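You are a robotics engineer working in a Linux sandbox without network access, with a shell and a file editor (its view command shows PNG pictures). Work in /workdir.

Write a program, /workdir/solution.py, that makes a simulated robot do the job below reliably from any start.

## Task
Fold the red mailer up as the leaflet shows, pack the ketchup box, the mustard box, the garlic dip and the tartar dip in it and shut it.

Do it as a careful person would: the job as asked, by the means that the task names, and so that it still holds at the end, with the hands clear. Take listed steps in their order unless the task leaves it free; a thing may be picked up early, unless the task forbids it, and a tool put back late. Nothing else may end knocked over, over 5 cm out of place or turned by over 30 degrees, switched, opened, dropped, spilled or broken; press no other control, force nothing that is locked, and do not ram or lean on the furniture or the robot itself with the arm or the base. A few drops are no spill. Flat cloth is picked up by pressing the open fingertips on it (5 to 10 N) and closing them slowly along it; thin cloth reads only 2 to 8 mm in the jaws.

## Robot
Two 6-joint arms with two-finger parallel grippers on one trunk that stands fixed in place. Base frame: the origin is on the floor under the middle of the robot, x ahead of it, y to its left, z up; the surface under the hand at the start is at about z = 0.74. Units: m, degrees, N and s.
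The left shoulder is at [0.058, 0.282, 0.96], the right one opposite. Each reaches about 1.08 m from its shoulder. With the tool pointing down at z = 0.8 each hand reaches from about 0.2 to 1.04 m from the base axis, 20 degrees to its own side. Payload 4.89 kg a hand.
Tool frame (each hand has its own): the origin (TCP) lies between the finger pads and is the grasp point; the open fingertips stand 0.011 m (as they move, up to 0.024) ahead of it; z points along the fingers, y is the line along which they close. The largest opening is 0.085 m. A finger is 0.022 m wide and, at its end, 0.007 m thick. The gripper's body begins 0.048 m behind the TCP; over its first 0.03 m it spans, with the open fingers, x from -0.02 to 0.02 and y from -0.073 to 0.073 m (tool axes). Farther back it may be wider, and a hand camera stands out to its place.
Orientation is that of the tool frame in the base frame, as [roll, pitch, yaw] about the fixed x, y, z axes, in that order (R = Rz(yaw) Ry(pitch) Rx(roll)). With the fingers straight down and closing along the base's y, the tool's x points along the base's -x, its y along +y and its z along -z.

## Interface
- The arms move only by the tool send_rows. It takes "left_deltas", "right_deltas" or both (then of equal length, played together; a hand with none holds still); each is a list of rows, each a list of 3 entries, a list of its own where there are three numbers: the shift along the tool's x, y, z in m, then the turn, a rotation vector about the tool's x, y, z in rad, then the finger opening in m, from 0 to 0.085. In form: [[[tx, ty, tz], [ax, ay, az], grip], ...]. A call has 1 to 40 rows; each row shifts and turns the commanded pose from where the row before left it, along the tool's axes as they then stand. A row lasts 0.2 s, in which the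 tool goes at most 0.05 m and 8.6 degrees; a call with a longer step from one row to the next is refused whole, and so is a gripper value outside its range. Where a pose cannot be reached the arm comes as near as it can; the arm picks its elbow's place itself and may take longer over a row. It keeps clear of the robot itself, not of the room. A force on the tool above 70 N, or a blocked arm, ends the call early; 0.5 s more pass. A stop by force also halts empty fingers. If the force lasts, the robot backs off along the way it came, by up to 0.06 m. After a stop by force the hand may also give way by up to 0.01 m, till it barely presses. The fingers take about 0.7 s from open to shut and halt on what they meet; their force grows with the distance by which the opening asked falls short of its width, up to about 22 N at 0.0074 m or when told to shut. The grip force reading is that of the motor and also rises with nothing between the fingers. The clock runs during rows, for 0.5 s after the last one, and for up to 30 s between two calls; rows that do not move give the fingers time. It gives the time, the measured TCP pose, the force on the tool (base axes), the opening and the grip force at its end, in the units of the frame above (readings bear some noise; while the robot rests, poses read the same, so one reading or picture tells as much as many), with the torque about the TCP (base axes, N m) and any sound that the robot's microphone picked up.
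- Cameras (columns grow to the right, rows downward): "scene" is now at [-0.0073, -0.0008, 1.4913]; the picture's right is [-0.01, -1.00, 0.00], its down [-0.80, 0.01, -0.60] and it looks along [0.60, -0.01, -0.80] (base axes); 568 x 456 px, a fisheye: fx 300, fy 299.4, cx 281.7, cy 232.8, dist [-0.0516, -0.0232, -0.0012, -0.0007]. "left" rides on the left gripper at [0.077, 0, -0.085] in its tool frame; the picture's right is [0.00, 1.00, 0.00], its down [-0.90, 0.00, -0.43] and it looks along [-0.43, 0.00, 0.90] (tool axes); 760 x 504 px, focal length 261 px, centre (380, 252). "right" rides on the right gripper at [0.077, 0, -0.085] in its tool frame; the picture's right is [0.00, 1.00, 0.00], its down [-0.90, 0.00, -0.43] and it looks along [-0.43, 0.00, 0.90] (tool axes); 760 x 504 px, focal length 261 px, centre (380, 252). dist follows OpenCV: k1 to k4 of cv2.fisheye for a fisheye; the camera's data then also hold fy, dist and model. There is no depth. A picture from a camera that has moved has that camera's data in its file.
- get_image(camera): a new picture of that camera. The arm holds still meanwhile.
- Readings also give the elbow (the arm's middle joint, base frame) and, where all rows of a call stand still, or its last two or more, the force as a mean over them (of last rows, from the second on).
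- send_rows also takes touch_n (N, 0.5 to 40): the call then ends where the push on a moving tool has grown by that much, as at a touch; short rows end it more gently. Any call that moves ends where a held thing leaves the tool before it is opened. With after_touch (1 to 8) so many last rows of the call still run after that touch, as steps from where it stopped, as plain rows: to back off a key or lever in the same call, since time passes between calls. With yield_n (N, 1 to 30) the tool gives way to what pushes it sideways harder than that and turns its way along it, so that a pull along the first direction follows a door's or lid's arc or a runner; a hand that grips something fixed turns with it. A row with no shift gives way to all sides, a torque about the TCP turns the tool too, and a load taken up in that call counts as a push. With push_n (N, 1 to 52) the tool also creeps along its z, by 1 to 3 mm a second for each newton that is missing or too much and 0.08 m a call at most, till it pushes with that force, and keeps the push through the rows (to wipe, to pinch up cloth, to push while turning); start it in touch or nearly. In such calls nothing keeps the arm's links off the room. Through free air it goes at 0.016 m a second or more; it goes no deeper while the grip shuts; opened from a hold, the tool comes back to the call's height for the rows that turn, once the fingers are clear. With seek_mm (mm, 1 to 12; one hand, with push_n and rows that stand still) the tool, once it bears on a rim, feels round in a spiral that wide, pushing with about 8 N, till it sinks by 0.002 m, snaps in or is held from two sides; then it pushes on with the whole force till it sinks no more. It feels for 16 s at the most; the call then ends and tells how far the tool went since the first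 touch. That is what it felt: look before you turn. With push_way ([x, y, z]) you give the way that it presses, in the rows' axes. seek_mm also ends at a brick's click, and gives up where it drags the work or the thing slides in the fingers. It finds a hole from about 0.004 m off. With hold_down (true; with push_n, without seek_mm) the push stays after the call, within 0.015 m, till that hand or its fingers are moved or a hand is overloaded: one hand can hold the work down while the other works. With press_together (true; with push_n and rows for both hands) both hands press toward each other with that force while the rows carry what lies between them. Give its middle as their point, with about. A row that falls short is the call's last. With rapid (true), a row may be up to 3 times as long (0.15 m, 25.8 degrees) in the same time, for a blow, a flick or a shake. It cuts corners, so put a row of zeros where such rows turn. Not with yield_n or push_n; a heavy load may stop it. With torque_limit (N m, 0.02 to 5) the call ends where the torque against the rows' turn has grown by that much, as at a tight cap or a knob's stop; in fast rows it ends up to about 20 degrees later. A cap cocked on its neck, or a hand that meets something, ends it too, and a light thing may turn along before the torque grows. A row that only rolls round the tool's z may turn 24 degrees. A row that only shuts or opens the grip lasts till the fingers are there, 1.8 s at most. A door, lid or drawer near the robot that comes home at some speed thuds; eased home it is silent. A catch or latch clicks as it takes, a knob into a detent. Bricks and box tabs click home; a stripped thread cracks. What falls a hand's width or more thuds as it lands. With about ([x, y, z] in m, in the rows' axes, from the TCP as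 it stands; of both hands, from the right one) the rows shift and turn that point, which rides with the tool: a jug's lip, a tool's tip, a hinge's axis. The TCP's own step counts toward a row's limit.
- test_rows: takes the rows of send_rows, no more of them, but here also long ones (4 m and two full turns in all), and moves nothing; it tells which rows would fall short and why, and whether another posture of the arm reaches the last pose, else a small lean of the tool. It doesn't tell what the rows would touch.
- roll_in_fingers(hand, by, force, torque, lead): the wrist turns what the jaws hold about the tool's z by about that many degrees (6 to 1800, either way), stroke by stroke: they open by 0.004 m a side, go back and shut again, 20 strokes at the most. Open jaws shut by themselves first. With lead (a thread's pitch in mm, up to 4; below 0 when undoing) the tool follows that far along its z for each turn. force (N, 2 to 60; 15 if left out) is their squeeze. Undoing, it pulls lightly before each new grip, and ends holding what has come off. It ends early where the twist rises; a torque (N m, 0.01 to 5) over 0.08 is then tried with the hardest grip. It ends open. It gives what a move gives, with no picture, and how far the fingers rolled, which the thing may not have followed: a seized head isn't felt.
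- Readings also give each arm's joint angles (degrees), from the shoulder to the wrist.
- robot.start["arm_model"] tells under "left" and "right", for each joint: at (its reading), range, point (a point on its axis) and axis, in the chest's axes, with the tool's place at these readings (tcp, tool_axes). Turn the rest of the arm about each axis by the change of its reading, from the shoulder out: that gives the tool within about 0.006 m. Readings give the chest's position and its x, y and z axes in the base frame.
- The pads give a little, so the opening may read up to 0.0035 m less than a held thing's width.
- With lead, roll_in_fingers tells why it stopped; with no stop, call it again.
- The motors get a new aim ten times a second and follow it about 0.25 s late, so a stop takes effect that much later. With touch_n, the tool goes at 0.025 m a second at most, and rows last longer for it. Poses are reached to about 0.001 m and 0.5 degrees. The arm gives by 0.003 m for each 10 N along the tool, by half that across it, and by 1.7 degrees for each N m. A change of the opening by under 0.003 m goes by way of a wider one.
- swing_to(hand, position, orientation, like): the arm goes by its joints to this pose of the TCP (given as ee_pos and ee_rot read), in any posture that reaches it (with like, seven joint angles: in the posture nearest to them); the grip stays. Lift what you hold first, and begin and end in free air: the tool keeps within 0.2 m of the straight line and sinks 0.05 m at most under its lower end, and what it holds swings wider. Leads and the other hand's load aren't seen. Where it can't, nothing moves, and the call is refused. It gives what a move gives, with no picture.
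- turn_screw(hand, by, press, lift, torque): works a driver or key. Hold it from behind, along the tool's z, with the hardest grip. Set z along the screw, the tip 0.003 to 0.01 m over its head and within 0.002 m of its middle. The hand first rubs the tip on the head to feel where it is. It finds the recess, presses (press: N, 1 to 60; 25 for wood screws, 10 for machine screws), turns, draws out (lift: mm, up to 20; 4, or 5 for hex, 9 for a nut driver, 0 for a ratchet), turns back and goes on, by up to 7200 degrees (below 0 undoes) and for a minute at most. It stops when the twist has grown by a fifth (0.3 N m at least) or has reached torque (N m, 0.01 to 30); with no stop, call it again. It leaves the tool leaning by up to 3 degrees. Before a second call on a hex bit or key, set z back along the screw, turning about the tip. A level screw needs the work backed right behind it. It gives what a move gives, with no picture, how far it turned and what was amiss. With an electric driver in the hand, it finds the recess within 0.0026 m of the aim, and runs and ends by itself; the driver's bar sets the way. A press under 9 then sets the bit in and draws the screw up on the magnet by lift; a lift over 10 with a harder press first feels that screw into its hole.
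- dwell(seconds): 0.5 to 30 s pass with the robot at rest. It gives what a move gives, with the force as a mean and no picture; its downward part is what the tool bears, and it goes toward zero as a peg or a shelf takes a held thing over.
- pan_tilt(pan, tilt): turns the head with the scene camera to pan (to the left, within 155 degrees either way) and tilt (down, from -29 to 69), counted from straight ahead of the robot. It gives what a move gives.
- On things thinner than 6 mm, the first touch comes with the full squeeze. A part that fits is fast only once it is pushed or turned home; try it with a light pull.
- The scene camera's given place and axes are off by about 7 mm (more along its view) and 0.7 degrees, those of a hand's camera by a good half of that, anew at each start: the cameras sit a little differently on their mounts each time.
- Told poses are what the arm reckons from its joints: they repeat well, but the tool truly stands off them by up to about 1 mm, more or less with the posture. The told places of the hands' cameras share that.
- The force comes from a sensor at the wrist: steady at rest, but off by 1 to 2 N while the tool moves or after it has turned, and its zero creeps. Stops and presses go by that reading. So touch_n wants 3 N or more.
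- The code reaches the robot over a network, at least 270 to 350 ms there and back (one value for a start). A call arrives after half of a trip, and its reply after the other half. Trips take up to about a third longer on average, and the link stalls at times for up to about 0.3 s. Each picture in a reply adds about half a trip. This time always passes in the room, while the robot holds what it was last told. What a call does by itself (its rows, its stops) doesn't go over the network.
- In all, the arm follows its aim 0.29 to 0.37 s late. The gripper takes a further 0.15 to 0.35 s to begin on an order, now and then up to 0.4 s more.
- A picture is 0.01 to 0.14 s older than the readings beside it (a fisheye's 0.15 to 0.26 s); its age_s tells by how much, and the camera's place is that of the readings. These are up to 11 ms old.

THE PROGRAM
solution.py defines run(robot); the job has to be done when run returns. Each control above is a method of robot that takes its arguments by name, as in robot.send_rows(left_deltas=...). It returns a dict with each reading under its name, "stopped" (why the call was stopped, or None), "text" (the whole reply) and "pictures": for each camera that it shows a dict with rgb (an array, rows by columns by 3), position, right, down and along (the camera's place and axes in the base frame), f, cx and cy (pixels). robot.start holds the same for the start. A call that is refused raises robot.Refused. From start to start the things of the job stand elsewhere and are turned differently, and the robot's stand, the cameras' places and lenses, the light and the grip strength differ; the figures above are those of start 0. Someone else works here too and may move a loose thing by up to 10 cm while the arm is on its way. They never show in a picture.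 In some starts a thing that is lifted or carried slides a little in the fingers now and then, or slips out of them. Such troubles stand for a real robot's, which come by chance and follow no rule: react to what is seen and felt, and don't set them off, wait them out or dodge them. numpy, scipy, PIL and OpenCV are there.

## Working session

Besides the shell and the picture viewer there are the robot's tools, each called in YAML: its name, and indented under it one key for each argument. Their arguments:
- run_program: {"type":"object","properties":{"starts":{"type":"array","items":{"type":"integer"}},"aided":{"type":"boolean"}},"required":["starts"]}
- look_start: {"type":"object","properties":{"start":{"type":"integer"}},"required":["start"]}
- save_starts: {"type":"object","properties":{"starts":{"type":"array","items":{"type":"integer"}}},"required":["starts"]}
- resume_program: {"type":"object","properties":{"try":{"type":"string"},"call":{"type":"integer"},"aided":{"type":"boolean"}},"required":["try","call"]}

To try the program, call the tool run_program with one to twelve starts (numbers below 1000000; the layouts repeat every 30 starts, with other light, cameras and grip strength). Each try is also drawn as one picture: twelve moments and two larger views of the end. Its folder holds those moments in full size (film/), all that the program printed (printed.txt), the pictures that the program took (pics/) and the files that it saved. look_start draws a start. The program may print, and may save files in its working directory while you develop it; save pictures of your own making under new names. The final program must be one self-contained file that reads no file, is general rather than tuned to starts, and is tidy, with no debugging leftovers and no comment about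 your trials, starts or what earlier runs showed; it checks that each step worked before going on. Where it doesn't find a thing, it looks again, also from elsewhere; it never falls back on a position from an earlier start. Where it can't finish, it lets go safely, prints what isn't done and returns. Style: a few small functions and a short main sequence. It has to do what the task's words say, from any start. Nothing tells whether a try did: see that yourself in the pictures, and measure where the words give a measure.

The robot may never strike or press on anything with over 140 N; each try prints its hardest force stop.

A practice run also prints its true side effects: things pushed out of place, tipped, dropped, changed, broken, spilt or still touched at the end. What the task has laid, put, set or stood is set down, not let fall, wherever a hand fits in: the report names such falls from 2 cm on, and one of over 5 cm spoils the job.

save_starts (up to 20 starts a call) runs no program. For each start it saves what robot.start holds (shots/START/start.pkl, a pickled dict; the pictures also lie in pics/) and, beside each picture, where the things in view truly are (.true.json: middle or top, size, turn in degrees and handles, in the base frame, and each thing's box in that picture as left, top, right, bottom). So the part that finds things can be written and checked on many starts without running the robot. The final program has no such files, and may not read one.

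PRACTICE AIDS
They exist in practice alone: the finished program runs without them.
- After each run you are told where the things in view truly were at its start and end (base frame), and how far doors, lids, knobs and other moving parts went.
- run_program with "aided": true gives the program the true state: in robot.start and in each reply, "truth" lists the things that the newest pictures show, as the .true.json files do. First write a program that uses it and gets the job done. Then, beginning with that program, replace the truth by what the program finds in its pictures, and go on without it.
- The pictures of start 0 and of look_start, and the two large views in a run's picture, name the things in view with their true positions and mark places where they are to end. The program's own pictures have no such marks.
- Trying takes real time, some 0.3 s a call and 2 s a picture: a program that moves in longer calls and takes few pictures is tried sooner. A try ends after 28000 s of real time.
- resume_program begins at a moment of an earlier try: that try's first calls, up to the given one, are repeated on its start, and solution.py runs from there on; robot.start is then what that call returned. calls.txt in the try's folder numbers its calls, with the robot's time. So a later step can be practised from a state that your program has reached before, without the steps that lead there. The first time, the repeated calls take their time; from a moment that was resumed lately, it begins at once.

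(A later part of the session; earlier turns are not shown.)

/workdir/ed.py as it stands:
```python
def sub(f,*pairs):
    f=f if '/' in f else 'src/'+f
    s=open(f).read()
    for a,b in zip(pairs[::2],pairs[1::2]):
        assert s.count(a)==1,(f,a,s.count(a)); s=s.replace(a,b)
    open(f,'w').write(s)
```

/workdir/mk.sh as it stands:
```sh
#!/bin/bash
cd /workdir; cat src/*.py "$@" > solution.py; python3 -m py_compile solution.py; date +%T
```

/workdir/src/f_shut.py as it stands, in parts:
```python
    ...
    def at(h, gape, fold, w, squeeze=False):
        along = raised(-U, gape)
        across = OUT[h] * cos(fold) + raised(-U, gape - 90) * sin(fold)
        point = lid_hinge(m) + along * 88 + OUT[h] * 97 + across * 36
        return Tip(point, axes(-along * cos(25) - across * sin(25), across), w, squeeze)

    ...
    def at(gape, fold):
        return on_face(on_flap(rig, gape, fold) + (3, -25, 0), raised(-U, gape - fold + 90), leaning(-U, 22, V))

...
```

```bash
cd /workdir && cat src/e_pack.py src/f_shut.py src/g_main.py; cat dev/dbg.py dev/t1.py; cat sm.sh rs.py ed.py
```

```text
# ---------------------------------------------------------------- packing

def sauce(colour, height, length, width=None):
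    outline = ([(u * length / 2, v * width / 2) for u, v in ((-1, -1), (-1, 1), (1, 1), (1, -1))] if width else
               [(length / 2 * cos(a), length / 2 * sin(a)) for a in range(0, 360, 18)])
    return Shape({'body': (None, None, outline)}, height, colour, stride=6)


# Each sauce: its shape, its width in the jaws, and its place in the mailer.
SAUCES = {'ketchup box': (sauce('red', 20, 75, 50), 50, (2, -33)),
          'mustard box': (sauce('yellow', 21, 110, 28), 28, (4, 22)),
          'garlic dip': (sauce('green', 16, 52), 51.5, (34, 34)),
          'tartar dip': (sauce('blue', 16, 52), 51.5, (-25, 34))}
SAUCE_SLACK = {'x': 10, 'y': 10, 'z': 8, 'yaw': 8}
GRIP_DEPTH = 12.5


def blobs(view, shape):
    """Rough states of all the patches of a sauce's colour and size."""
    mask = np.uint8(sample(view.colour[shape.colour], view.project(GROUND + UP * 22), -1) > 0)
    area = cv2.contourArea(np.float32(shape.panels['body'][2]))
    for patch in cv2.findContours(cv2.dilate(mask, np.ones((2, 2))), cv2.RETR_EXTERNAL, cv2.CHAIN_APPROX_NONE)[0]:
        (x, y), (a, b), yaw = cv2.minAreaRect(np.float32(GROUND[patch[:, 0, 1], patch[:, 0, 0], :2]))
        if 0.6 < a * b / area < 2.5:
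            yield {'x': x, 'y': y, 'z': TABLE + 26, 'yaw': yaw + 90 * (b > a)}


def find_sauce(rig, shape):
    """Looks for a sauce in pairs of views: beside the mailer, above it, then farther off."""
    for u, v in ((0, -470), (0, -120), (-90, -330), (130, -400), (40, -640)):
        views = []
        for side in (70, -70):
            rig.move({'right': Tip(np.array([u, v + side, 280]), DOWN, 85)})
            views.append(rig.view('right'))
        found = [fit(shape, views, blob, SAUCE_SLACK, (8, 5, 3)) for view in views for blob in blobs(view, shape)]
        found = [s for s in found if agreement(shape, views, s) > 0.7 and 12 < s['z'] - TABLE < 55]
        if found:
            return max(found, key=lambda s: agreement(shape, views, s)), views
    raise Failed('it is not in sight')


def grasp_at(rig, item, w):
    """The grip across a sauce, with the wrist leaning toward the hand's camera."""
    frame, origin = rig.frame()
    camera = turn(UP, wrap(item['yaw'] - rig.mailer['yaw'], 180)) @ -U
    return Tip(frame.T @ ([item[k] for k in 'xyz'] - origin) - UP * GRIP_DEPTH, leaning(camera, item.get('lean', 0), camera), w)


def choose_grasp(rig, shape, item, view):
    """The sauce with the turn and the lean of a grip within reach. A lean keeps the hand off the lid."""
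    yaws = [item['yaw']]
    if len(shape.panels['body'][2]) > 4:
        yaws = sorted(rig.mailer['yaw'] + np.array([0, 30, -30, 60, -60, -85]), key=lambda yaw: clutter(view, shape, item, yaw))
    for trial in ({**item, 'yaw': yaw, 'lean': lean} for lean in (10, 2, -6) for yaw in yaws):
        grasp = grasp_at(rig, trial, 60)
        if rig.reaches('right', [grasp + UP * 200, grasp + (-10, 0, -5)]):
            return trial
    raise Failed('it is out of reach')


def lower(rig, tip):
    """Takes the right hand down to a pose, feeling its way, and gives how far above it the hand ended."""
    rig.move({'right': tip}, speed=25, touch=5)
    return rig.at('right').p[2] - tip.p[2]


def pick(rig, shape, width, item, views):
    grasp = grasp_at(rig, item, width + 15)
    rig.move({'right': [grasp + UP * 200, grasp + UP * (32 if abs(grasp.p[1]) > 150 else 85)]})
    close = rig.view('right')
    item = fit(shape, [*views, close], item, SAUCE_SLACK, (8, 5, 3))
    if agreement(shape, [close], item, 5) < 0.45:
        raise Failed('it has been moved')
    grasp = grasp_at(rig, item, width + 15)
    rig.move({'right': grasp + UP * 24}, speed=60)
    short = lower(rig, grasp)
    if short > 7:
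        raise Failed('something is in the way of the fingers')
    # A grip that reads too wide has caught the tray's rim as well, and is taken again higher up.
    for rise in (0, 3, 6, 8)[int(short > 0.1):]:
        rig.move({'right': grasp + UP * rise}, speed=25)
        rig.grip(['right'], width, squeeze=True)
        if rig.at('right').w < width + 1.5:
            return grasp.p - rig.at('right').p
        rig.grip(['right'], grasp.w)
    raise Failed('the jaws catch something else with it')


def clutter(view, shape, item, yaw):
    """How much of other sauces shows where the fingers would go down beside a dip."""
    spots = [(u, side * v, 0) for u in (-14, 0, 14) for v in (36, 46) for side in (1, -1)]
    pixels = view.project([item[k] for k in 'xyz'] + np.array(spots) @ turn(UP, yaw).T)
    return sum((sample(c, pixels, -1) > 0).sum() for k, c in view.colour.items() if k not in ('wood', shape.colour))


def slippage(rig, shape, offset):
    """Where the grip point of the held sauce now is from the fingertips."""
    frame, origin = rig.frame()
    held = rig.at('right')
    x, y, z = origin + frame @ (held.p + offset + UP * GRIP_DEPTH)
    views = [rig.view('right')]
    item = fit(shape, views, {'x': x, 'y': y, 'z': z, 'yaw': rig.mailer['yaw']}, {'x': 8, 'y': 1, 'z': 4}, (24, 14, 7, 4))
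    seen = (grasp_at(rig, item, 0).p - held.p) * (1, 0, 1)
    distinct = shape.colour != MAILER.colour and agreement(shape, views, item, 5) > 0.4
    return seen if distinct and np.linalg.norm(seen - offset) > 6 else offset


def set_down(rig, spot):
    """Lowers the held sauce till it stands and lets it go."""
    rig.move({'right': [spot + UP * 82, spot + UP * 30]}, speed=80)
    if lower(rig, spot + UP * -5) > 32:
        raise Failed('something is under it')
    rig.move({'right': rig.at('right') + UP * 1.5}, speed=40)
    rig.grip(['right'], spot.w + 7)
    rig.move({'right': [rig.at('right') + UP * z for z in (5, 20, 110)]}, speed=120)


def pack(rig, name):
    """Takes a sauce from wherever it lies to its place in the mailer."""
    shape, width, place = SAUCES[name]
    item, views = find_sauce(rig, shape)
    item = choose_grasp(rig, shape, item, views[0])
    offset = pick(rig, shape, width, item, views)
    home = rig.at('right')
    spot = Tip(np.array([*place, 23.5 - GRIP_DEPTH]), leaning(-U, item['lean'], -U), home.w, True)
    offset = spot.R @ home.R.T @ offset
    try:
        beside = replace(spot, p=np.array([0, -190, 62])) if home.p[1] < -190 else home + UP * 48
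        rig.move({'right': [home + UP * 48, beside, beside + UP * 40, spot + UP * 92]}, speed=120)
        confirm(rig, 'left')
        set_down(rig, spot + -slippage(rig, shape, offset))
    except Failed:
        if rig.holds('right'):
            rig.move({'right': [rig.at('right') + UP * 60, home + UP * 110]})
            set_down(rig, home)
        raise


def make_room(rig):
    """Pushes the two boxes together and aside, but not into the way of the lid's wing."""
    def at(v, z):
        return Tip(np.array([3, v, z]), leaning(-U, 10, -U))

    rig.move({'right': [at(56, 130), at(56, 35)]})
    lower(rig, at(56, 10))
    rig.move({'right': rig.at('right') + V * -56}, speed=40)
    rig.move({'right': [rig.at('right') + (0, 5, z) for z in (3, 110)]})


def is_packed(rig, name):
    """Whether the sauce shows on the mailer's floor: by its colour, or by its label if it is red itself."""
    views, colour = look(rig), SAUCES[name][0].colour
    frame, origin = rig.frame()
    floor = origin + np.array([(u, v, 23) for u in range(-54, 58, 2) for v in range(-92, 93, 2)]) @ frame.T
    maps = [-view.colour[colour] if colour == MAILER.colour else view.colour[colour] for view in views]
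    return max(np.mean(sample(m, view.project(floor), -1) > 0) for view, m in zip(views, maps)) > 0.012


# ---------------------------------------------------------------- shutting

SHUTTING_X = 620


def lid_hinge(mailer):
    return U * 66.5 + UP * 1.5 + raised(U, mailer['back']) * 68.8


def lid_gape(mailer):
    return 180 - mailer['back'] - mailer['lid']


def on_lid(rig, gape):
    point = lid_hinge(rig.mailer) + raised(-U, gape) * 112 + raised(-U, gape + 90) * 1.5
    return Tip(point + (11, 20, 0), leaning(V, 10, -U))


def leave_wing(rig, h):
    rig.grip([h], 14)
    clear = rig.at(h).back(40)
    rig.move({h: clear}, speed=60)
    rig.move({h: [clear + (OUT[h] * 50 + UP * 10), Tip(U * -30 + OUT[h] * 200 + UP * 200, DOWN)]})


def fold_wings(rig):
    """Both hands fold the wings and lead them into the box; the left one then presses the lid to keep them there."""
    m = rig.mailer
    away = U * max(SHUTTING_X - m['x'], 0)

    def at(h, gape, fold, w, squeeze=False):
        along = raised(-U, gape)
        across = OUT[h] * cos(fold) + raised(-U, gape - 90) * sin(fold)
        point = lid_hinge(m) + along * 88 + OUT[h] * 97 + across * 36
        return Tip(point, axes(-along * cos(25) - across * sin(25), across), w, squeeze)

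    gape = lid_gape(m)
    upright = min(gape, 90)
    first = {h: at(h, gape, m[f'{h} wing'], 60) for h in HANDS}
    rig.move({h: [Tip(OUT[h] * 230 + UP * 235, axes(-UP, OUT[h]), 60), first[h].back(105), first[h].back(60)] for h in HANDS})
    confirm(rig, 'scene')
    rig.move({h: [first[h], replace(first[h], w=15), replace(first[h], w=3)] for h in HANDS}, speed=60)
    rig.grip(HANDS, 3, squeeze=True)
    rig.move({h: [at(h, gape + (upright - gape) * t, 92 * t + m[f'{h} wing'] * (1 - t), 3, True) + UP * 3 * t
                  for t in np.linspace(0, 1, 10)] for h in HANDS}, spin=30)
    # The box slides away from the robot as the lid comes down, which leaves the wrists room.
    rig.move({h: [at(h, upright + (50 - upright) * t, 92, 3, True) + (UP * 3 + away * t)
                  for t in np.linspace(0, 1, 10)] for h in HANDS}, speed=60, spin=20)
    m['x'], m['y'], _ = rig.frame()[1] + rig.frame()[0] @ away
    leave_wing(rig, 'left')
    rig.move({'left': [on_lid(rig, 52) + UP * 60, on_lid(rig, 58)]})
    rig.move({'left': on_lid(rig, 52)}, speed=30)
    leave_wing(rig, 'right')
    rig.move({'left': [on_lid(rig, a) for a in np.linspace(48, 18, 9)]}, speed=40)
    rig.move({'left': [on_lid(rig, a) for a in np.linspace(24, 54, 6)] + [on_lid(rig, 54) + UP * 30]}, speed=50)


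def on_flap(rig, gape, fold):
    return lid_hinge(rig.mailer) + raised(-U, gape) * 129.6 + raised(-U, gape - fold) * 30


def lift_lid(rig):
    """Hooks a finger under the flap and lifts the lid till the flap can swing past the front wall."""
    def hook(gape):
        return Tip(on_flap(rig, gape, rig.mailer['flap']) + (0, 75, -8), leaning(V, 65, -U))

    first = hook(lid_gape(rig.mailer) - 8)
    rig.move({'left': [first + (0, 60, 60), first + V * 50]})
    rig.move({'left': [first, hook(30), hook(42), hook(42) + V * 60, hook(42) + (0, 60, 50)]}, speed=60)


def tuck_flap(rig):
    """One hand pins a side wall while the other pushes the flap in behind the front wall."""
    def at(gape, fold):
        return on_face(on_flap(rig, gape, fold) + (3, -25, 0), raised(-U, gape - fold + 90), leaning(-U, 22, V))

    if lid_gape(rig.mailer) < 29:
        lift_lid(rig)
        look(rig, {'lid': 56, 'flap': 42})
    gape, fold = lid_gape(rig.mailer), rig.mailer['flap']
    hold(rig, 'right', on_wall('right', 36), 30)
    rig.move({'left': [at(gape + 3, fold) + UP * 50, at(gape + 6, fold)]})
    rig.move({'left': [at(gape + (35 - gape) * t, fold + (99 - fold) * t) for t in np.linspace(0, 1, 7)]}, speed=40)
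    rig.move({'left': [at(28, 99), at(23, 98), at(16, 94)]}, speed=40)
    rig.move({'left': [rig.at('left') + (-20, 0, z) for z in (5, 65)]})
    rig.move({'right': [rig.at('right') + UP * 30, rig.at('right') + (-30, -40, 110)]})


def press_lid(rig):
    rig.move({'left': on_lid(rig, 32)})
    confirm(rig, 'right')
    rig.move({'left': [on_lid(rig, a) for a in (20, 10, 4, -1)]}, speed=30)
    rig.move({'left': on_lid(rig, 30)}, speed=50)


# ---------------------------------------------------------------- the job

TRIES = 4


def recover(rig):
    """Opens whatever the fingers hold and takes both hands straight out."""
    for h in HANDS:
        w = rig.tcp(h).w
        with suppress(Failed):
            rig.grip([h], w + 12 if 1.5 < w < 70 else w)
        if rig.at(h).p[2] < 190:
            with suppress(Failed):
                rig.move({h: rig.at(h).back(50)}, speed=80)
            with suppress(Failed):
                let_go(rig, h)


def persist(rig, action, *args, worked=None):
    """Repeats an action till a look shows that it worked or, with no such check, till it runs through."""
    for _ in range(TRIES):
        trouble = None
        try:
            action(rig, *args)
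        except Failed as failure:
            trouble = failure
            recover(rig)
        if worked() if worked else not trouble:
            return
    raise Failed(f"{' '.join([action.__name__, *args])}: {trouble or 'it does not stay'}")


def fold(rig, action, *args, usual, least):
    """A folding step: the angles at which it usually leaves the creases, and the least that will do."""
    def worked():
        look(rig, usual)
        return all(rig.mailer[k] >= a for k, a in least.items())

    persist(rig, action, *args, worked=worked)


def both(name, angle):
    return {f'{h} {name}': angle for h in HANDS}


def fold_box(rig):
    persist(rig, lay_out)
    fold(rig, lift_flap, usual={'flap': 48}, least={'flap': 33})
    fold(rig, fold_back, usual={'back': 79, 'lid': -18, 'flap': 38, **both('back ear', -27)}, least={'back': 70})
    fold(rig, lift_front, usual={'front': 42}, least={'front': 28})
    fold(rig, fold_front, usual={'front': 85, **both('front ear', -35)}, least={'front': 75})
    for h, front, back in (('left', 83, 73), ('right', 78, 62)):
        ears = [f'{h} front ear', f'{h} back ear']
        fold(rig, fold_ears, h, usual={**dict.fromkeys(ears, 84), 'front': front, 'back': back}, least=dict.fromkeys(ears, 65))
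    for h in HANDS:
        outer, top, inner = f'{h} outer', f'{h} top', f'{h} inner'
        fold(rig, lift_inner, h, usual={inner: 38}, least={inner: 25})
        fold(rig, raise_outer, h, usual={outer: 39, inner: 34}, least={outer: 27})
        fold(rig, roll_side, h, usual={outer: 90, top: 81, inner: 99, 'front': 85, 'back': 84}, least={outer: 83})
    for h in HANDS:
        fold(rig, seat_side, h, usual={f'{h} outer': 90, f'{h} top': 87, f'{h} inner': 93}, least={f'{h} outer': 83})


def pack_sauces(rig):
    for name in SAUCES:
        persist(rig, pack, name, worked=lambda: is_packed(rig, name))
        if name == 'mustard box':
            persist(rig, make_room)


def shut_box(rig):
    fold(rig, fold_wings, usual={'lid': 56, 'back': 86, **both('wing', 88)}, least={'lid': 35, **both('wing', 75)})
    fold(rig, tuck_flap, usual={'lid': 78, 'flap': 92}, least={'lid': 66, 'flap': 75})
    fold(rig, press_lid, usual={'lid': 95, 'flap': 85}, least={'lid': 90, 'flap': 70})


def run(robot):
    rig = Rig(robot)
    to_do = {'folding the mailer up': fold_box, 'packing the sauces': pack_sauces, 'shutting the mailer': shut_box}
    try:
        for name, stage in list(to_do.items()):
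            stage(rig)
            del to_do[name]
        print('The mailer is folded, packed and shut.')
    except Failed as failure:
        recover(rig)
        print(f"Not done: {', '.join(to_do)} ({failure}).")


# ================= dev only
import builtins,time as _time
def LOG(*a):
    with open('log.txt','a') as f: builtins.print(*a,file=f)
_T={}; _N=[0]; _told={}; _t0=_time.time()
_NAMES={'front':'front wall','back':'back wall','lid':'lid','flap':'tuck flap'}
for _h in HANDS: _NAMES.update({f'{_h} front ear':f'{_h} front ear',f'{_h} back ear':f'{_h} back ear',f'{_h} wing':f'{_h} lid wing',f'{_h} outer':f'{_h} outer wall',f'{_h} top':f'{_h} wall top',f'{_h} inner':f'{_h} inner wall'})
def _ab(k): return ''.join(x[0] for x in _NAMES.get(k,k).split()).upper()
def _r(v,n=0): return str(np.round(v,n).tolist() if n else np.round(v).astype(int).tolist()).replace(' ','')
class _Spy:
    def __init__(s,r): s.r=r; s.start=r.start; s.Refused=r.Refused; s.note(r.start)
    def note(s,o):
        for t in o.get('truth',[]): _T[t['name'].replace('red mailer ','')]=t
    def __getattr__(s,k):
        def f(**kw):
            o=getattr(s.r,k)(**kw); _N[0]+=1; s.note(o); return o
        return f
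def _diff(rig):
    out=[]
    for k,t in _T.items():
        if 'now' in t: k=_ab(k); v=round(t['now'])
        elif k=='red mailer' or 'box' in k or 'dip' in k:
            v=[round(c*1000) for c in t['centre']]+[round(t['yaw'])+90*(k=='red mailer'),round(t['tilt'])]; k='M' if k=='red mailer' else k[:3]
        else: continue
        if np.abs(np.array(v)-_told.get(k,0)).max()>1.5: out.append(f'{k}={_r(v)}'); _told[k]=v
    return ' '.join(sorted(out))
_send=Rig.send
def _send2(s,poses,**o):
    import sys
    f=sys._getframe(2); tag=f.f_code.co_name
    try: return _send(s,poses,**o)
    finally:
        t=f"#{_N[0]} {s.reply['time_s']:.0f}s {tag}"
        for h in HANDS:
            m=s.measured(h)
            if h in poses[0]: t+=f" |{h[0]}{_r(m.p)}{'z%.1f'%m.p[2] if m.p[2]<7 else ''} w{m.w:.0f} F{_r(s.force(h))}"
            elif np.linalg.norm(s.force(h))>7: t+=f" ({h[0]}{_r(s.force(h))})"
        extra=[l for l in s.reply['text'].split('\n') if l and not l.startswith(('time_s','left_','right_','chest','head','left joints','right joints','stops so far'))]
        LOG(t,*['TOUCH' if 'as was asked' in e else '!!'+e.split('; the comm')[0].split('(the read')[0].replace('approached as far as the arm can','')[:150] for e in extra],_diff(s))
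Rig.send=_send2
def _err(st):
    if 'red mailer' not in _T: return ''
    m=_T['red mailer']; e=_r([st['x']-m['centre'][0]*1e3,st['y']-m['centre'][1]*1e3,wrap(st['yaw']-m['yaw']-90)],1)
    return 'err'+e+' '+' '.join(f"{_ab(k)}{st[k]-_T[n]['now']:+.0f}" for k,n in _NAMES.items() if n in _T and abs(st[k]-_T[n]['now'])>2.5)
def _spy(name,after):
    f=globals()[name]
    def g(rig,*a,**k):
        try: r=f(rig,*a,**k)
        except Failed as e: LOG(f'** #{_N[0]}',name,'FAILED',e); raise
        after(rig,r,*a); return r
    g.__name__=name; globals()[name]=g
def _state(rig): return _r([rig.mailer[k] for k in('x','y','yaw')],1)+' '+' '.join(f'{_ab(k)}{rig.mailer[k]:.0f}' for k in CREASES if rig.mailer[k])
def _save(rig):
    with open('states.txt','a') as f: builtins.print(repr((_N[0],{k:float(v) for k,v in rig.mailer.items()},{k:float(v) for k,v in rig.mounts.items()},_T)),file=f)
def _looked(rig,views,*a): LOG(f'@@ #{_N[0]} real{_time.time()-_t0:.0f}',_state(rig),'ag%.2f'%agreement(MAILER,views,rig.mailer),_err(rig.mailer)); _save(rig)
_spy('look',_looked); _spy('survey',_looked)
_spy('calibrate',lambda rig,r:(LOG('@@ cal',_err(rig.mailer),_r(list(rig.mounts.values()),1)),_save(rig)))
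def _conf(rig,v,*a):
    st=fit(MAILER,[v],rig.mailer,POSE_SLACK,(14,7,4)); LOG('   confirm ag%.2f'%agreement(MAILER,[v],st),_r([st[k]-rig.mailer[k] for k in POSE_SLACK],1))
_spy('confirm',_conf)
_init=Rig.__init__
Rig.__init__=lambda s,robot:_init(s,_Spy(robot))
def _item(rig,r,shape):
    it=r[0]; t=[_T.get(k) for k,v in SAUCES.items() if v[0] is shape][0]
    LOG('   found',_r([it[k] for k in('x','y','z','yaw')]),'ag%.2f'%agreement(shape,r[1],it),t and 'err'+_r([it['x']-t['centre'][0]*1e3,it['y']-t['centre'][1]*1e3,it['z']-t['foot_top_z'][1]*1e3,wrap(it['yaw']-t['yaw'],180)],1))
_spy('find_sauce',_item)
_spy('slippage',lambda rig,r,sh,o:LOG('   slippage',_r(o,1),'->',_r(r,1)))
_read=read_mailer
def read_mailer(views,state,expected):
    import pickle
    pics=[(v.name,{**v.camera,'rgb':cv2.imencode('.png',np.asarray(v.camera['rgb']))[1]}) for v in views]
    with open(f'look{_N[0]:03d}.pkl','wb') as f: pickle.dump((pics,dict(views[0].mounts),dict(state),dict(expected),dict(_T)),f)
    return _read(views,state,expected)
_spy('pack',lambda *a:None)
_spy('is_packed',lambda rig,r,n:LOG('packed',r,n))
for _n in 'lay_out lift_flap fold_back lift_front fold_front fold_ears lift_inner raise_outer roll_side make_room fold_wings tuck_flap press_lid'.split(): _spy(_n,lambda *a:None)
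TRIES=3
#!/bin/bash
# summary of a batch: sm.sh 058
cd /workdir; date +%T; for d in runs/$1_*; do echo "== $d looks $(grep -c '^@@ #' $d/log.txt) $(tail -1 $d/printed.txt | cut -c1-200)"; grep -e '!!' -e '^\*\*' -e 'packed F' $d/log.txt | grep -v -e 'heard: click, click' | cut -c1-230 | head -${2:-12}; done
"""rs.py <run dir> <call> '<code>' : writes dev/r.py, which resumes with the state of that look"""
import sys,subprocess
n,m,mo,T=[s for s in map(eval,open(f'runs/{sys.argv[1]}/states.txt')) if s[0]==int(sys.argv[2])][-1]
open('dev/r.py','w').write(f'''
TRIES=2
def run(robot):
    rig=Rig(robot); _N[0]={n}; rig.mailer={m!r}; rig.mounts.update({mo!r})
    try:
        {sys.argv[3]}
        print('done')
    except Failed as e: print('failed',e)
def TUCK(rig):
    G=globals(); f=G['fold']; G['fold']=lambda rig,a,*x,**k: None if a.__name__=='fold_wings' else f(rig,a,*x,**k); shut_box(rig)
''')
subprocess.run(['./mk.sh','dev/dbg.py','dev/r.py'])
def sub(f,*pairs):
    f=f if '/' in f else 'src/'+f
    s=open(f).read()
    for a,b in zip(pairs[::2],pairs[1::2]):
        assert s.count(a)==1,(f,a,s.count(a)); s=s.replace(a,b)
    open(f,'w').write(s)
```

```bash
cd /workdir && cat runs/066*/log.txt | cut -c1-220; echo; cat runs/065*/log.txt | cut -c1-220; cat dev/r.py | cut -c1-300 | tail -20
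```

```text
#324 683s run |l[11,20,157] w0 F[0,0,0] BW=87 FW=86 L=60 LFE=90 LIW=95 LLW=88 LOW=90 LWT=84 M=[614,228,741,4,0] RFE=90 RLW=88 ROW=90 RWT=79 TF=38 gar=[645,263,753,100,0] ket=[617,161,753,-177,0] mus=[618,200,753,-177,0] 
#325 684s look |l[-50,170,201] w0 F[0,-1,0] |r[-51,-170,200] w0 F[1,0,0] RIW=100
@@ #327 real19 [613.4,226.2,4.0] FW90 BW87 L61 TF36 LFE84 LBE84 LLW88 LOW89 LWT82 LIW99 RFE85 RBE83 RLW88 ROW89 RWT81 RIW99 ag0.98 err[-0.6,-1.8,0.0] FW+4 LFE-5 LWT-3 LIW+4 RFE-5
#328 690s hold |r[36,-112,86] w0 F[3,0,-5] 
   confirm ag0.97 [0.4,0.2,0.1]
#330 693s hold |r[36,-111,73] w0 F[1,0,17] RIW=94 RWT=86
#331 694s hold |r[36,-111,72] w0 F[0,-1,21] RWT=88
#332 698s tuck_flap |l[-59,-25,156] w0 F[1,-1,2] (r[-1,-1,22]) RIW=92
#333 701s tuck_flap |l[-52,-25,122] w0 F[-6,-1,5] (r[0,-1,20]) BW=85 L=62 TF=87
#334 703s tuck_flap |l[-66,-26,89] w0 F[-14,-1,28] (r[2,-1,19]) L=70
#335 705s tuck_flap |l[-84,-24,143] w0 F[1,-2,2] (r[1,-1,21]) L=72 TF=48
#336 706s tuck_flap |r[6,-152,169] w0 F[3,0,-5] L=60
#337 710s look |l[-50,171,200] w0 F[0,0,0] |r[-50,-169,200] w0 F[0,0,0] 
@@ #339 real69 [615.0,226.9,3.6] FW88 BW85 L60 TF46 LFE84 LBE84 LLW88 LOW89 LWT82 LIW99 RFE85 RBE83 RLW88 ROW89 RWT81 RIW99 ag0.98 err[0.0,-1.1,-0.4] FW+3 LFE-5 LWT-3 LIW+4 RFE-5 RWT-6 RIW+7
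#340 716s hold |r[36,-112,86] w0 F[3,0,-5] 
   confirm ag0.96 [0.1,0.2,0.0]
#342 718s hold |r[36,-111,72] w0 F[1,-3,16] 
#343 719s hold |r[36,-111,72] w0 F[-1,-2,23] 
#344 723s tuck_flap |l[-53,-25,157] w0 F[-1,-2,3] (r[-1,-2,21]) mus=[620,201,753,-177,0]
#345 726s tuck_flap |l[-49,-25,121] w0 F[-7,1,7] (r[1,-2,21]) M=[616,229,742,3,0] TF=95 gar=[647,264,753,100,0]
#346 728s tuck_flap |l[-63,-24,79] w0 F[-7,1,5] (r[2,-1,22]) L=81 TF=92 ket=[619,162,753,-178,0] tar=[588,260,754,98,0]
#347 731s tuck_flap |l[-80,-25,143] w0 F[0,-2,2] (r[2,-1,21]) gar=[649,264,753,99,0]
#348 732s tuck_flap |r[6,-152,169] w0 F[3,0,-6] 
#349 737s look |l[-50,170,199] w0 F[0,1,0] |r[-50,-169,199] w0 F[1,-1,-1] 
@@ #351 real116 [616.9,227.1,3.0] FW87 BW84 L81 TF91 LFE84 LBE84 LLW88 LOW89 LWT82 LIW99 RFE85 RBE83 RLW88 ROW89 RWT81 RIW99 ag0.97 err[-0.1,-1.9,-0.0] LFE-6 LIW+4 RFE-5 RWT-8 RIW+8
#352 740s press_lid |l[-10,20,131] w0 F[0,0,1] 
   confirm ag0.93 [-0.0,-0.4,0.1]
#354 744s press_lid |l[-27,20,71] w0 F[0,0,4] L=96 TF=83
#355 746s press_lid |l[-11,20,128] w0 F[0,0,0] 
#356 748s look |l[-50,170,200] w0 F[-1,0,0] |r[-50,-169,199] w0 F[0,0,-1] 
@@ #358 real135 [617.2,227.4,3.1] FW86 BW84 L95 TF85 LFE84 LBE84 LLW88 LOW89 LWT82 LIW99 RFE85 RBE83 RLW88 ROW89 RWT81 RIW99 ag0.97 err[0.2,-1.6,0.1] LFE-6 LIW+3 RFE-5 RWT-7 RIW+8

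#324 679s hold |r[36,-113,86] w0 F[3,0,-4] BW=86 L=60 LFE=90 LIW=95 LLW=88 LOW=90 LWT=84 M=[614,228,741,4,0] RBE=90 RFE=90 RIW=100 RLW=88 ROW=90 RWT=79 TF=38 gar=[645,263,753,100,0] ket=[617,161,753,-177,0] mus=[619,200,
   confirm ag0.94 [-0.0,0.4,0.0]
#326 682s hold |r[36,-112,72] w0 F[-2,-2,18] RIW=94 RWT=86
#327 683s hold |r[36,-111,72] w0 F[-3,-2,21] RIW=92 RWT=88
#328 687s tuck_flap |l[-56,-25,156] w0 F[-1,-2,2] (r[-3,-2,21]) FW=86
#329 689s tuck_flap |l[-51,-25,122] w0 F[-5,-2,6] (r[-1,-1,20]) TF=93
#330 692s tuck_flap |l[-64,-25,79] w0 F[-5,-2,4] (r[1,-1,21]) L=74 M=[616,228,741,4,0] TF=95
#331 694s tuck_flap |l[-82,-25,143] w0 F[0,-2,2] (r[0,-1,22]) TF=93 ket=[619,161,753,-177,0]
#332 696s tuck_flap |r[6,-152,169] w0 F[3,0,-5] 
#333 699s look |l[-50,170,200] w0 F[0,0,0] |r[-51,-170,200] w0 F[1,0,0] 
@@ #335 real1116 [615.1,226.6,3.8] FW88 BW84 L75 TF91 LFE84 LBE84 LLW88 LOW89 LWT82 LIW99 RFE85 RBE83 RLW88 ROW89 RWT81 RIW99 ag0.97 err[-0.9,-1.4,-0.2] LFE-5 LWT-3 LIW+4 RFE-4 RBE-7 RWT-8 RIW+8
#336 704s press_lid |l[-9,20,131] w0 F[0,-1,0] 
   confirm ag0.94 [-0.0,-0.3,0.0]
#338 708s press_lid |l[-27,20,69] w0 F[-2,0,7] L=98 LBE=90 TF=81
#339 711s press_lid |l[-12,20,128] w0 F[0,0,0] 
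#340 713s look |l[-50,171,201] w0 F[0,0,0] |r[-50,-170,200] w0 F[0,-1,0] 
@@ #342 real1139 [615.5,226.6,3.8] FW87 BW84 L95 TF85 LFE84 LBE84 LLW88 LOW89 LWT82 LIW99 RFE85 RBE83 RLW88 ROW89 RWT81 RIW99 ag0.97 err[-0.5,-1.4,-0.2] TF+4 LFE-5 LBE-6 LIW+3 RFE-5 RBE-7 RWT-6 RIW+7

TRIES=2
def run(robot):
    rig=Rig(robot); _N[0]=323; rig.mailer={'x': 614.0660366216933, 'y': 226.3902456253227, 'z': 743.0, 'yaw': 4.04482643780993, 'front': 89.61920645575786, 'back': 85.79012556775048, 'lid': 60.12355994531564, 'flap': 40.77108381822804, 'left front ear': 84.56333902339024, 'left back ear': 84.2008766
    try:
        rig.move({'left':[on_lid(rig,a) for a in (70,40,20,5,20,50)]},speed=70); look(rig,{'lid':72,'flap':35}); TUCK(rig)
        print('done')
    except Failed as e: print('failed',e)
def TUCK(rig):
    G=globals(); f=G['fold']; G['fold']=lambda rig,a,*x,**k: None if a.__name__=='fold_wings' else f(rig,a,*x,**k); shut_box(rig)
```

```bash
cd /workdir && for d in runs/063_*; do echo $d; grep -A8 'fold_wings' $d/log.txt | grep '^@@' | head -1 | cut -c1-200; done; python3 - <<'E'
from ed import sub
sub('f_shut.py',"fold + (99 - fold) * t)","fold + (110 - fold) * t)","[at(28, 99), at(23, 98), at(16, 94)]","[at(28, 110), at(23, 108), at(16, 97)]")
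E
./mk.sh dev/m1.py; cat dev/m1.py | head -70
```

```text
runs/063_start10
@@ #353 real1275 [614.0,293.9,-10.3] FW92 BW85 L63 TF38 LFE86 LBE90 LLW88 LOW89 LWT82 LIW99 RFE85 RBE83 RLW88 ROW89 RWT81 RIW99 ag0.94 err[1.0,0.9,-0.3] FW+7 TF+7 LFE-4 LWT-3 LIW+5 RFE-5 RBE-6
runs/063_start13
runs/063_start16
@@ #323 real1299 [618.6,264.4,3.8] FW92 BW86 L62 TF38 LFE85 LBE87 LLW88 LOW90 LWT82 LIW99 RFE85 RBE85 RLW87 ROW90 RWT81 RIW99 ag0.98 err[-0.4,-1.6,-0.2] FW+6 LFE-4 LBE-3 RFE-4 RBE-5
runs/063_start2
@@ #354 real1193 [549.2,164.8,22.6] FW86 BW87 L19 TF38 LFE85 LBE89 LLW70 LOW89 LWT82 LIW99 RFE86 RBE84 RLW79 ROW89 RWT81 RIW99 ag0.93 err[1.2,0.8,-0.4] BW+3 L-3 TF-3 LFE-4 LWT-3 LIW+4 RFE-4 RBE-6
runs/063_start27
runs/063_start28
@@ #349 real1318 [612.8,284.9,10.7] FW92 BW86 L60 TF38 LFE86 LBE89 LLW88 LOW90 LWT82 LIW99 RFE86 RBE84 RLW88 ROW90 RWT81 RIW99 ag0.98 err[1.8,-0.1,-0.3] FW+7 LFE-4 RFE-4 RBE-5
runs/063_start5
@@ #370 real1260 [612.2,270.2,3.8] FW80 BW86 L61 TF38 LFE84 LBE89 LLW88 LOW89 LWT81 LIW99 RFE85 RBE85 RLW88 ROW89 RWT81 RIW99 ag0.95 err[2.2,1.2,-0.2] FW-4 LFE-6 LWT-3 LIW+4 RFE-5 RBE-5
runs/063_start8
@@ #323 real1112 [614.1,226.4,4.0] FW90 BW86 L60 TF41 LFE85 LBE84 LLW88 LOW89 LWT82 LIW99 RFE85 RBE83 RLW88 ROW89 RWT81 RIW99 ag0.97 err[0.1,-1.6,0.0] FW+4 TF+3 LFE-5 LBE-5 LWT-3 LIW+4 RFE-5 RBE-7
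03:18:38


# ---- dev: maps reach with test_rows
import copy
class Virt:
    def __init__(s,robot): s.Refused=robot.Refused; s.start=robot.start
def virtual(real,base,x,y,yaw,steps,tag=''):
    G=globals(); trail=[]
    rig=Rig(Virt(real)); rig.aim=copy.deepcopy(base); rig.mailer.update(x=x,y=y,yaw=yaw)
    def send(poses,**k):
        for p in poses: rig.aim={**rig.aim,**p}; trail.append(rig.aim)
    rig.send=send; rig.tcp=lambda h:rig.aim[h]; rig.view=lambda c:None; rig.holds=lambda h:True
    G.update(read_mailer=lambda v,s,e:{**s,**e},confirm=lambda *a:None,agreement=lambda *a:1,lay_out=lambda rig:look(rig))
    out=[]
    def check(name,first):
        if steps and name.split()[0] not in steps: return
        T=[first]+trail; keep=[0,len(T)-1]
        F=np.array([np.concatenate([np.r_[a[h].p,a[h].R[:,2]*250,a[h].R[:,0]*100] for h in HANDS]) for a in T])
        while len(keep)<39:
            best=(0,0)
            for a,b in zip(keep,keep[1:]):
                if b>a+1:
                    d=F[b]-F[a]; X=F[a:b]-F[a]; e=np.linalg.norm(X-np.clip(X@d/(d@d+1e-9),0,1)[:,None]*d,axis=1); best=max(best,(e.max(),a+int(e.argmax())))
            if best[0]<6: break
            keep=sorted(keep+[best[1]])
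        P=[base]+[T[k] for k in keep]
        try: t=real.test_rows(**{f'{h}_deltas':[row(a[h],b[h]) for a,b in zip(P,P[1:])] for h in HANDS})['text']
        except real.Refused as e: t='REFUSED '+str(e)
        t=' '.join(l for l in t.split('\n') if not l.startswith(('time_s','left_','right_','chest','head')))
        if 'short' in t or 'REFUSED' in t:
            m=re.search(r'row (\d+)',t); where=''
            if m: where=' '.join(str(rig.to_mailer(P[int(m[1])][h]).p.round().astype(int).tolist()) for h in HANDS)
            out.append(f'   {name} ({len(P)-1}) {where} {t[:170]}')
    def persist(rig,action,*a,worked=None):
        first=rig.aim; trail.clear(); action(rig,*a)
        if worked: worked()
        check(' '.join([action.__name__,*a]),first)
    G['persist']=persist
    if tag:
        def survey(rig):
            m=dict(rig.mailer); rig.mailer.update(x=0,y=0,yaw=0)
            rig.move({h: [rig.at(h) + UP * max(0, 300 - rig.at(h).p[2]), Tip(OUT[h] * 230 + (480, 100, 300), DOWN, 85)] for h in HANDS}); rig.mailer=m
        def slide(rig):
            slide_blank(rig,goal,to); a,b,_=goal-turn(UP,to)@BALANCE; rig.mailer.update(x=a,y=b,yaw=to); survey(rig)
        def cal(rig):
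            for camera in (-V, V, -U): rig.move({h: [Tip(U * 30 + OUT[h] * 150 + UP * 200, R, 85) for R in (DOWN, axes(-UP, camera))] for h in HANDS})
        survey(rig); frame,origin=rig.frame(); start=origin+frame@BALANCE
        for t in np.linspace(0, 1, int(abs(yaw) / 56) + 2)[1:]:
            goal,to=start + t * (np.array([*tag[1],0]) + BALANCE - start), yaw * (1 - t); persist(rig,slide)
        persist(rig,cal)
        if out: print(x,y,yaw,tag); [print(o) for o in out]
        return
    fold_box(rig)
    def reach_pack(rig):
        for _,w,p,*_ in SAUCES.values():
            s=Tip(np.array([*p,11.]),leaning(-U,10,-U),w); rig.move({'right':[s+UP*110,s,s+UP*110]})
        make_room(rig); look(rig)
    persist(rig,reach_pack); shut_box(rig)
    print(x,y,yaw,tag,'ok' if not out else ''); [print(o) for o in out]
def run(robot):
    rig=Rig(robot); rig.move({h:Tip(OUT[h]*170+(480,240,200),DOWN,0) for h in HANDS}); base={h:rig.tcp(h) for h in HANDS}
    for x,y in PLACES:
        for yaw in YAWS: virtual(robot,base,x,y,yaw,STEPS)
PLACES=[(440,150),(440,220),(440,280),(455,310),(470,335),(495,335),(540,300),(575,275),(575,150)]; YAWS=(-3,4); STEPS=()
```

```bash
cd /workdir && grep -B3 -A40 -m1 'fold_wings' runs/063_start2/log.txt | cut -c1-260; sed -i 's/^PLACES=.*/PLACES=[(450,150),(450,220),(450,260),(475,310),(490,330),(530,295),(570,260),(570,150)]; YAWS=(-8,8); STEPS=("seat_side","tuck_flap","press_lid","fold_wings")/' dev/m1.py; ./mk.sh dev/m1.py
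```

```text
#332 674s look |l[-27,170,200] w0 F[0,0,1] |r[-26,-169,201] w59 F[0,-1,0] 
@@ #334 real1070 [448.9,220.7,2.8] FW91 BW85 L-19 TF38 LFE86 LBE89 LOW90 LWT82 LIW99 RFE86 RBE84 ROW89 RWT81 RIW99 ag0.88 err[-0.1,-0.3,-0.2] FW+5 LFE-4 LWT-3 LIW+4 RFE-4 RBE-6
packed True tartar dip
#335 680s fold_wings |l[130,158,201] w60 F[-2,-3,2] |r[130,-158,201] w60 F[-4,-2,0] 
   confirm ag0.97 [-0.7,-0.5,-0.2]
#337 689s fold_wings |l[108,133,151] w3 F[-3,-2,1] |r[108,-132,151] w3 F[-5,-2,0] 
#338 695s fold_wings |l[108,133,151] w3 F[-3,-2,1] |r[108,-132,151] w3 F[-5,-2,0] 
#339 699s fold_wings |l[36,97,162] w3 F[0,0,0] |r[37,-95,162] w3 F[0,0,2] L=1 LLW=92 M=[441,221,742,3,0] RLW=92 gar=[475,256,754,-59,0] ket=[446,155,753,3,0] mus=[450,194,754,3,0] tar=[414,252,754,-59,0]
#341 705s fold_wings |l[158,96,120] w3 F[-4,-1,8] |r[159,-96,121] w3 F[-3,3,10] L=-9 M=[572,227,775,3,31] gar=[612,262,765,-63,31] ket=[606,162,771,3,31] mus=[589,200,780,3,31] tar=[568,260,791,-63,31]
#342 707s leave_wing |l[-13,96,120] w14 F[-1,-1,0] (r[-3,2,9]) LLW=88
#343 709s leave_wing |l[-48,96,135] w14 F[-1,0,-1] (r[-2,3,8]) 
#344 712s leave_wing |l[-30,200,200] w0 F[0,0,1] (r[-2,3,10]) L=60
#345 714s fold_wings |l[25,20,166] w0 F[-1,0,1] (r[-2,4,10]) 
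#346 715s fold_wings |l[16,20,161] w0 F[2,0,4] (r[-3,2,9]) M=[572,225,774,4,30] tar=[567,258,790,-62,30]
#347 718s leave_wing |r[-13,-96,120] w14 F[-1,2,4] L=40 M=[577,231,741,6,0] RLW=87 gar=[614,268,753,-57,0] ket=[611,167,753,6,0] mus=[590,204,753,6,0] tar=[563,262,753,-55,0]
#348 720s leave_wing |r[-47,-95,135] w14 F[0,3,4] 
#349 723s leave_wing |r[-30,-199,201] w0 F[0,-1,-1] L=22 LLW=73 M=[573,173,741,12,0] RLW=77 TF=37 gar=[605,217,753,-51,0] ket=[613,115,753,12,0] mus=[587,150,753,12,0] tar=[554,205,753,-49,0]
#350 726s fold_wings |l[-23,20,106] w0 F[0,1,1] M=[548,164,741,22,0] TF=41 gar=[572,214,753,-41,0] ket=[599,114,753,22,0] mus=[567,145,753,22,0] tar=[525,193,753,-39,0]
#351 730s fold_wings |l[18,20,191] w0 F[-1,0,0] 
#352 732s look |l[-50,170,200] w0 F[0,1,1] |r[-50,-170,200] w0 F[1,-1,-1] 
@@ #354 real1193 [549.2,164.8,22.6] FW86 BW87 L19 TF38 LFE85 LBE89 LLW70 LOW89 LWT82 LIW99 RFE86 RBE84 RLW79 ROW89 RWT81 RIW99 ag0.93 err[1.2,0.8,-0.4] BW+3 L-3 TF-3 LFE-4 LWT-3 LIW+4 RFE-4 RBE-6
#355 742s fold_wings |l[-24,118,191] w60 F[-1,0,0] |r[-26,-109,191] w61 F[-2,2,3] 
   confirm ag0.98 [-0.5,-1.1,-0.3]
#357 750s fold_wings |l[14,109,145] w3 F[-1,1,0] |r[13,-104,145] w4 F[-2,3,3] LLW=71
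#358 756s fold_wings |l[14,109,145] w3 F[0,0,0] |r[13,-104,145] w3 F[-2,3,3] 
#359 759s fold_wings |l[12,96,147] w3 F[0,1,-1] |r[12,-96,147] w3 F[-1,1,1] L=20 LLW=92 RLW=91 gar=[571,214,755,-41,1]
#360 762s fold_wings |l[57,96,117] w3 F[-1,1,1] |r[57,-96,117] w3 F[-1,2,4] M=[611,191,741,22,0] gar=[635,240,753,-41,0] ket=[662,141,753,22,0] mus=[630,171,753,22,0] tar=[587,219,753,-39,0]
#361 763s leave_wing |l[-13,96,117] w14 F[-1,1,-1] LLW=87
#362 765s leave_wing |l[-49,95,134] w14 F[0,1,-1] L=44
#363 769s leave_wing |l[-29,200,200] w0 F[1,0,1] 
#364 771s fold_wings |l[25,20,165] w0 F[1,0,0] 
#365 772s fold_wings |l[15,20,158] w0 F[1,0,0] 
#366 774s leave_wing |r[-13,-96,117] w14 F[0,3,4] RLW=88
#367 775s leave_wing |r[-49,-94,134] w14 F[0,3,4] 
#368 779s leave_wing |r[-29,-200,199] w0 F[-1,-1,0] 
#369 782s fold_wings |l[-24,20,106] w0 F[1,-1,3] L=77 LLW=89
#370 786s fold_wings |l[17,20,190] w0 F[0,1,0] L=62
#371 788s look |l[-49,169,199] w0 F[0,1,0] |r[-49,-170,199] w0 F[-1,-1,0] 
@@ #373 real1305 [609.3,190.8,22.5] FW86 BW86 L62 TF38 LFE85 LBE89 LLW88 LOW89 LWT82 LIW99 RFE85 RBE84 RLW88 ROW89 RWT81 RIW99 ag0.98 err[-0.7,-0.2,0.5] TF-3 LFE-4 LWT-3 LIW+4 RFE-4 RBE-6
#374 792s hold |r[1,-109,87] w0 F[-1,0,2] 
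   confirm ag0.91 [-0.6,0.2,0.0]
#376 795s hold |r[0,-109,74] w0 F[-6,-1,24] L=69
#377 796s hold |r[0,-109,74] w0 F[-7,-1,30] 
#378 800s shut_lid |l[-56,24,154] w0 F[-3,-1,2] (r[-7,-1,30]) 
03:18:43
```

run_program:
  starts: [8]
  aided: true

```text
start 8: the program ran to its end; ended at 33 s after 81 calls; force stops 0; side effects: none; picture: runs/067_start8/film.png
truly, at the start (base frame, m): red mailer middle [0.441, 0.232, 0.741], turned -37.0 degrees; ketchup box middle [0.443, -0.248, 0.758], turned -174.0 degrees; red mailer inside top [0.444, 0.235, 0.743], turned -37.0 degrees; mustard box middle [0.444, -0.163, 0.758], turned -174.0 degrees; garlic dip middle [0.577, -0.236, 0.758], turned 96.0 degrees; tartar dip middle [0.568, -0.152, 0.758], turned 96.0 degrees; mailer leaflet middle [0.758, -0.199, 0.873], turned -91.0 degrees; red mailer right back ear middle [0.609, 0.229, 0.741], turned to 0.0 degrees (shut 90.0, open 0.0); sampler tray middle [0.503, -0.202, 0.748], turned 96.0 degrees; red mailer right lid wing middle [0.661, 0.318, 0.741], turned to 0.0 degrees (shut 90.0, open 0.0); red mailer right wall top middle [0.585, 0.122, 0.741], turned to 0.0 degrees (shut 90.0, open 0.0); red mailer right outer wall middle [0.555, 0.145, 0.741], turned to 0.0 degrees (shut 90.0, open 0.0); red mailer right inner wall middle [0.615, 0.1, 0.741], turned to 0.0 degrees (shut 90.0, open 0.0); red mailer back wall middle [0.502, 0.312, 0.741], turned to -0.0 degrees (shut 90.0, open 0.0); red mailer lid middle [0.562, 0.391, 0.741], turned to 0.0 degrees (shut 90.0, open 0.0); red mailer right front ear middle [0.488, 0.071, 0.741], turned to -0.0 degrees (shut 90.0, open 0.0)
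truly, at the end (base frame, m): red mailer middle [0.441, 0.232, 0.741], turned -37.0 degrees; ketchup box middle [0.443, -0.248, 0.758], turned -174.0 degrees; red mailer inside top [0.444, 0.235, 0.743], turned -37.0 degrees; mustard box middle [0.444, -0.163, 0.758], turned -174.0 degrees; garlic dip middle [0.577, -0.236, 0.758], turned 96.0 degrees; tartar dip middle [0.568, -0.152, 0.758], turned 96.0 degrees; red mailer right front ear middle [0.488, 0.071, 0.741], turned to -0.0 degrees (shut 90.0, open 0.0); red mailer left lid wing middle [0.465, 0.467, 0.741], turned to 0.0 degrees (shut 90.0, open 0.0); red mailer lid middle [0.562, 0.391, 0.741], turned to 0.0 degrees (shut 90.0, open 0.0); red mailer left back ear middle [0.394, 0.393, 0.741], turned to 0.0 degrees (shut 90.0, open 0.0); red mailer back wall middle [0.502, 0.312, 0.741], turned to -0.0 degrees (shut 90.0, open 0.0); red mailer right outer wall middle [0.555, 0.145, 0.741], turned to 0.0 degrees (shut 90.0, open 0.0); red mailer right wall top middle [0.585, 0.122, 0.741], turned to 0.0 degrees (shut 90.0, open 0.0); red mailer front wall middle [0.38, 0.151, 0.741], turned to 0.0 degrees (shut 90.0, open 0.0); red mailer right inner wall middle [0.615, 0.1, 0.741], turned to 0.0 degrees (shut 90.0, open 0.0); red mailer tuck flap middle [0.62, 0.468, 0.741], turned to -0.0 degrees (shut 90.0, open 0.0)
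truly, parts that move: red mailer right back ear turns from 90 (shut) to 0 (open) degrees: 0 at the start, 0 to 0 on the way, 0 at the end; red mailer right lid wing turns from 90 (shut) to 0 (open) degrees: 0 at the start, 0 to 0 on the way, 0 at the end; red mailer right wall top turns from 90 (shut) to 0 (open) degrees: 0 at the start, 0 to 0 on the way, 0 at the end; red mailer right outer wall turns from 90 (shut) to 0 (open) degrees: 0 at the start, 0 to 0 on the way, 0 at the end; red mailer right inner wall turns from 90 (shut) to 0 (open) degrees: 0 at the start, 0 to 0 on the way, 0 at the end; red mailer back wall turns from 90 (shut) to 0 (open) degrees: -0 at the start, -0 to -0 on the way, -0 at the end; red mailer lid turns from 90 (shut) to 0 (open) degrees: 0 at the start, 0 to 0 on the way, 0 at the end; red mailer right front ear turns from 90 (shut) to 0 (open) degrees: -0 at the start, -0 to -0 on the way, -0 at the end
450 150 -8  ok
450 150 8  ok
450 220 -8  ok
450 220 8  ok
450 260 -8  ok
450 260 8  ok
475 310 -8  ok
475 310 8  
   tuck_flap (22) [-50, 170, 200] [36, -112, 172] right hand would fall short: row 5 (row 5: joint 3 at its end (1 is at the shoulder); short by 0.013 m and 10.0 degrees; another posture of the arm reaches the last pose)
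490 330 -8  ok
490 330 8  
   tuck_flap (22) [-50, 170, 200] [36, -112, 172] right hand would fall short: row 5, 6, 17 (row 5: joint 3 at its end (1 is at the shoulder); short by 0.025 m and 19.0 degrees; another posture of the arm reaches the las
530 295 -8  ok
530 295 8  ok
570 260 -8  ok
570 260 8  
   fold_wings (36) [98, 177, 237] [98, -177, 237] right hand would fall short: row 7, 8 (row 7: joint 3 at its end (1 is at the shoulder); short by 0.018 m and 4.0 degrees; another posture of the arm reaches the last pos
570 150 -8  ok
570 150 8  ok
```

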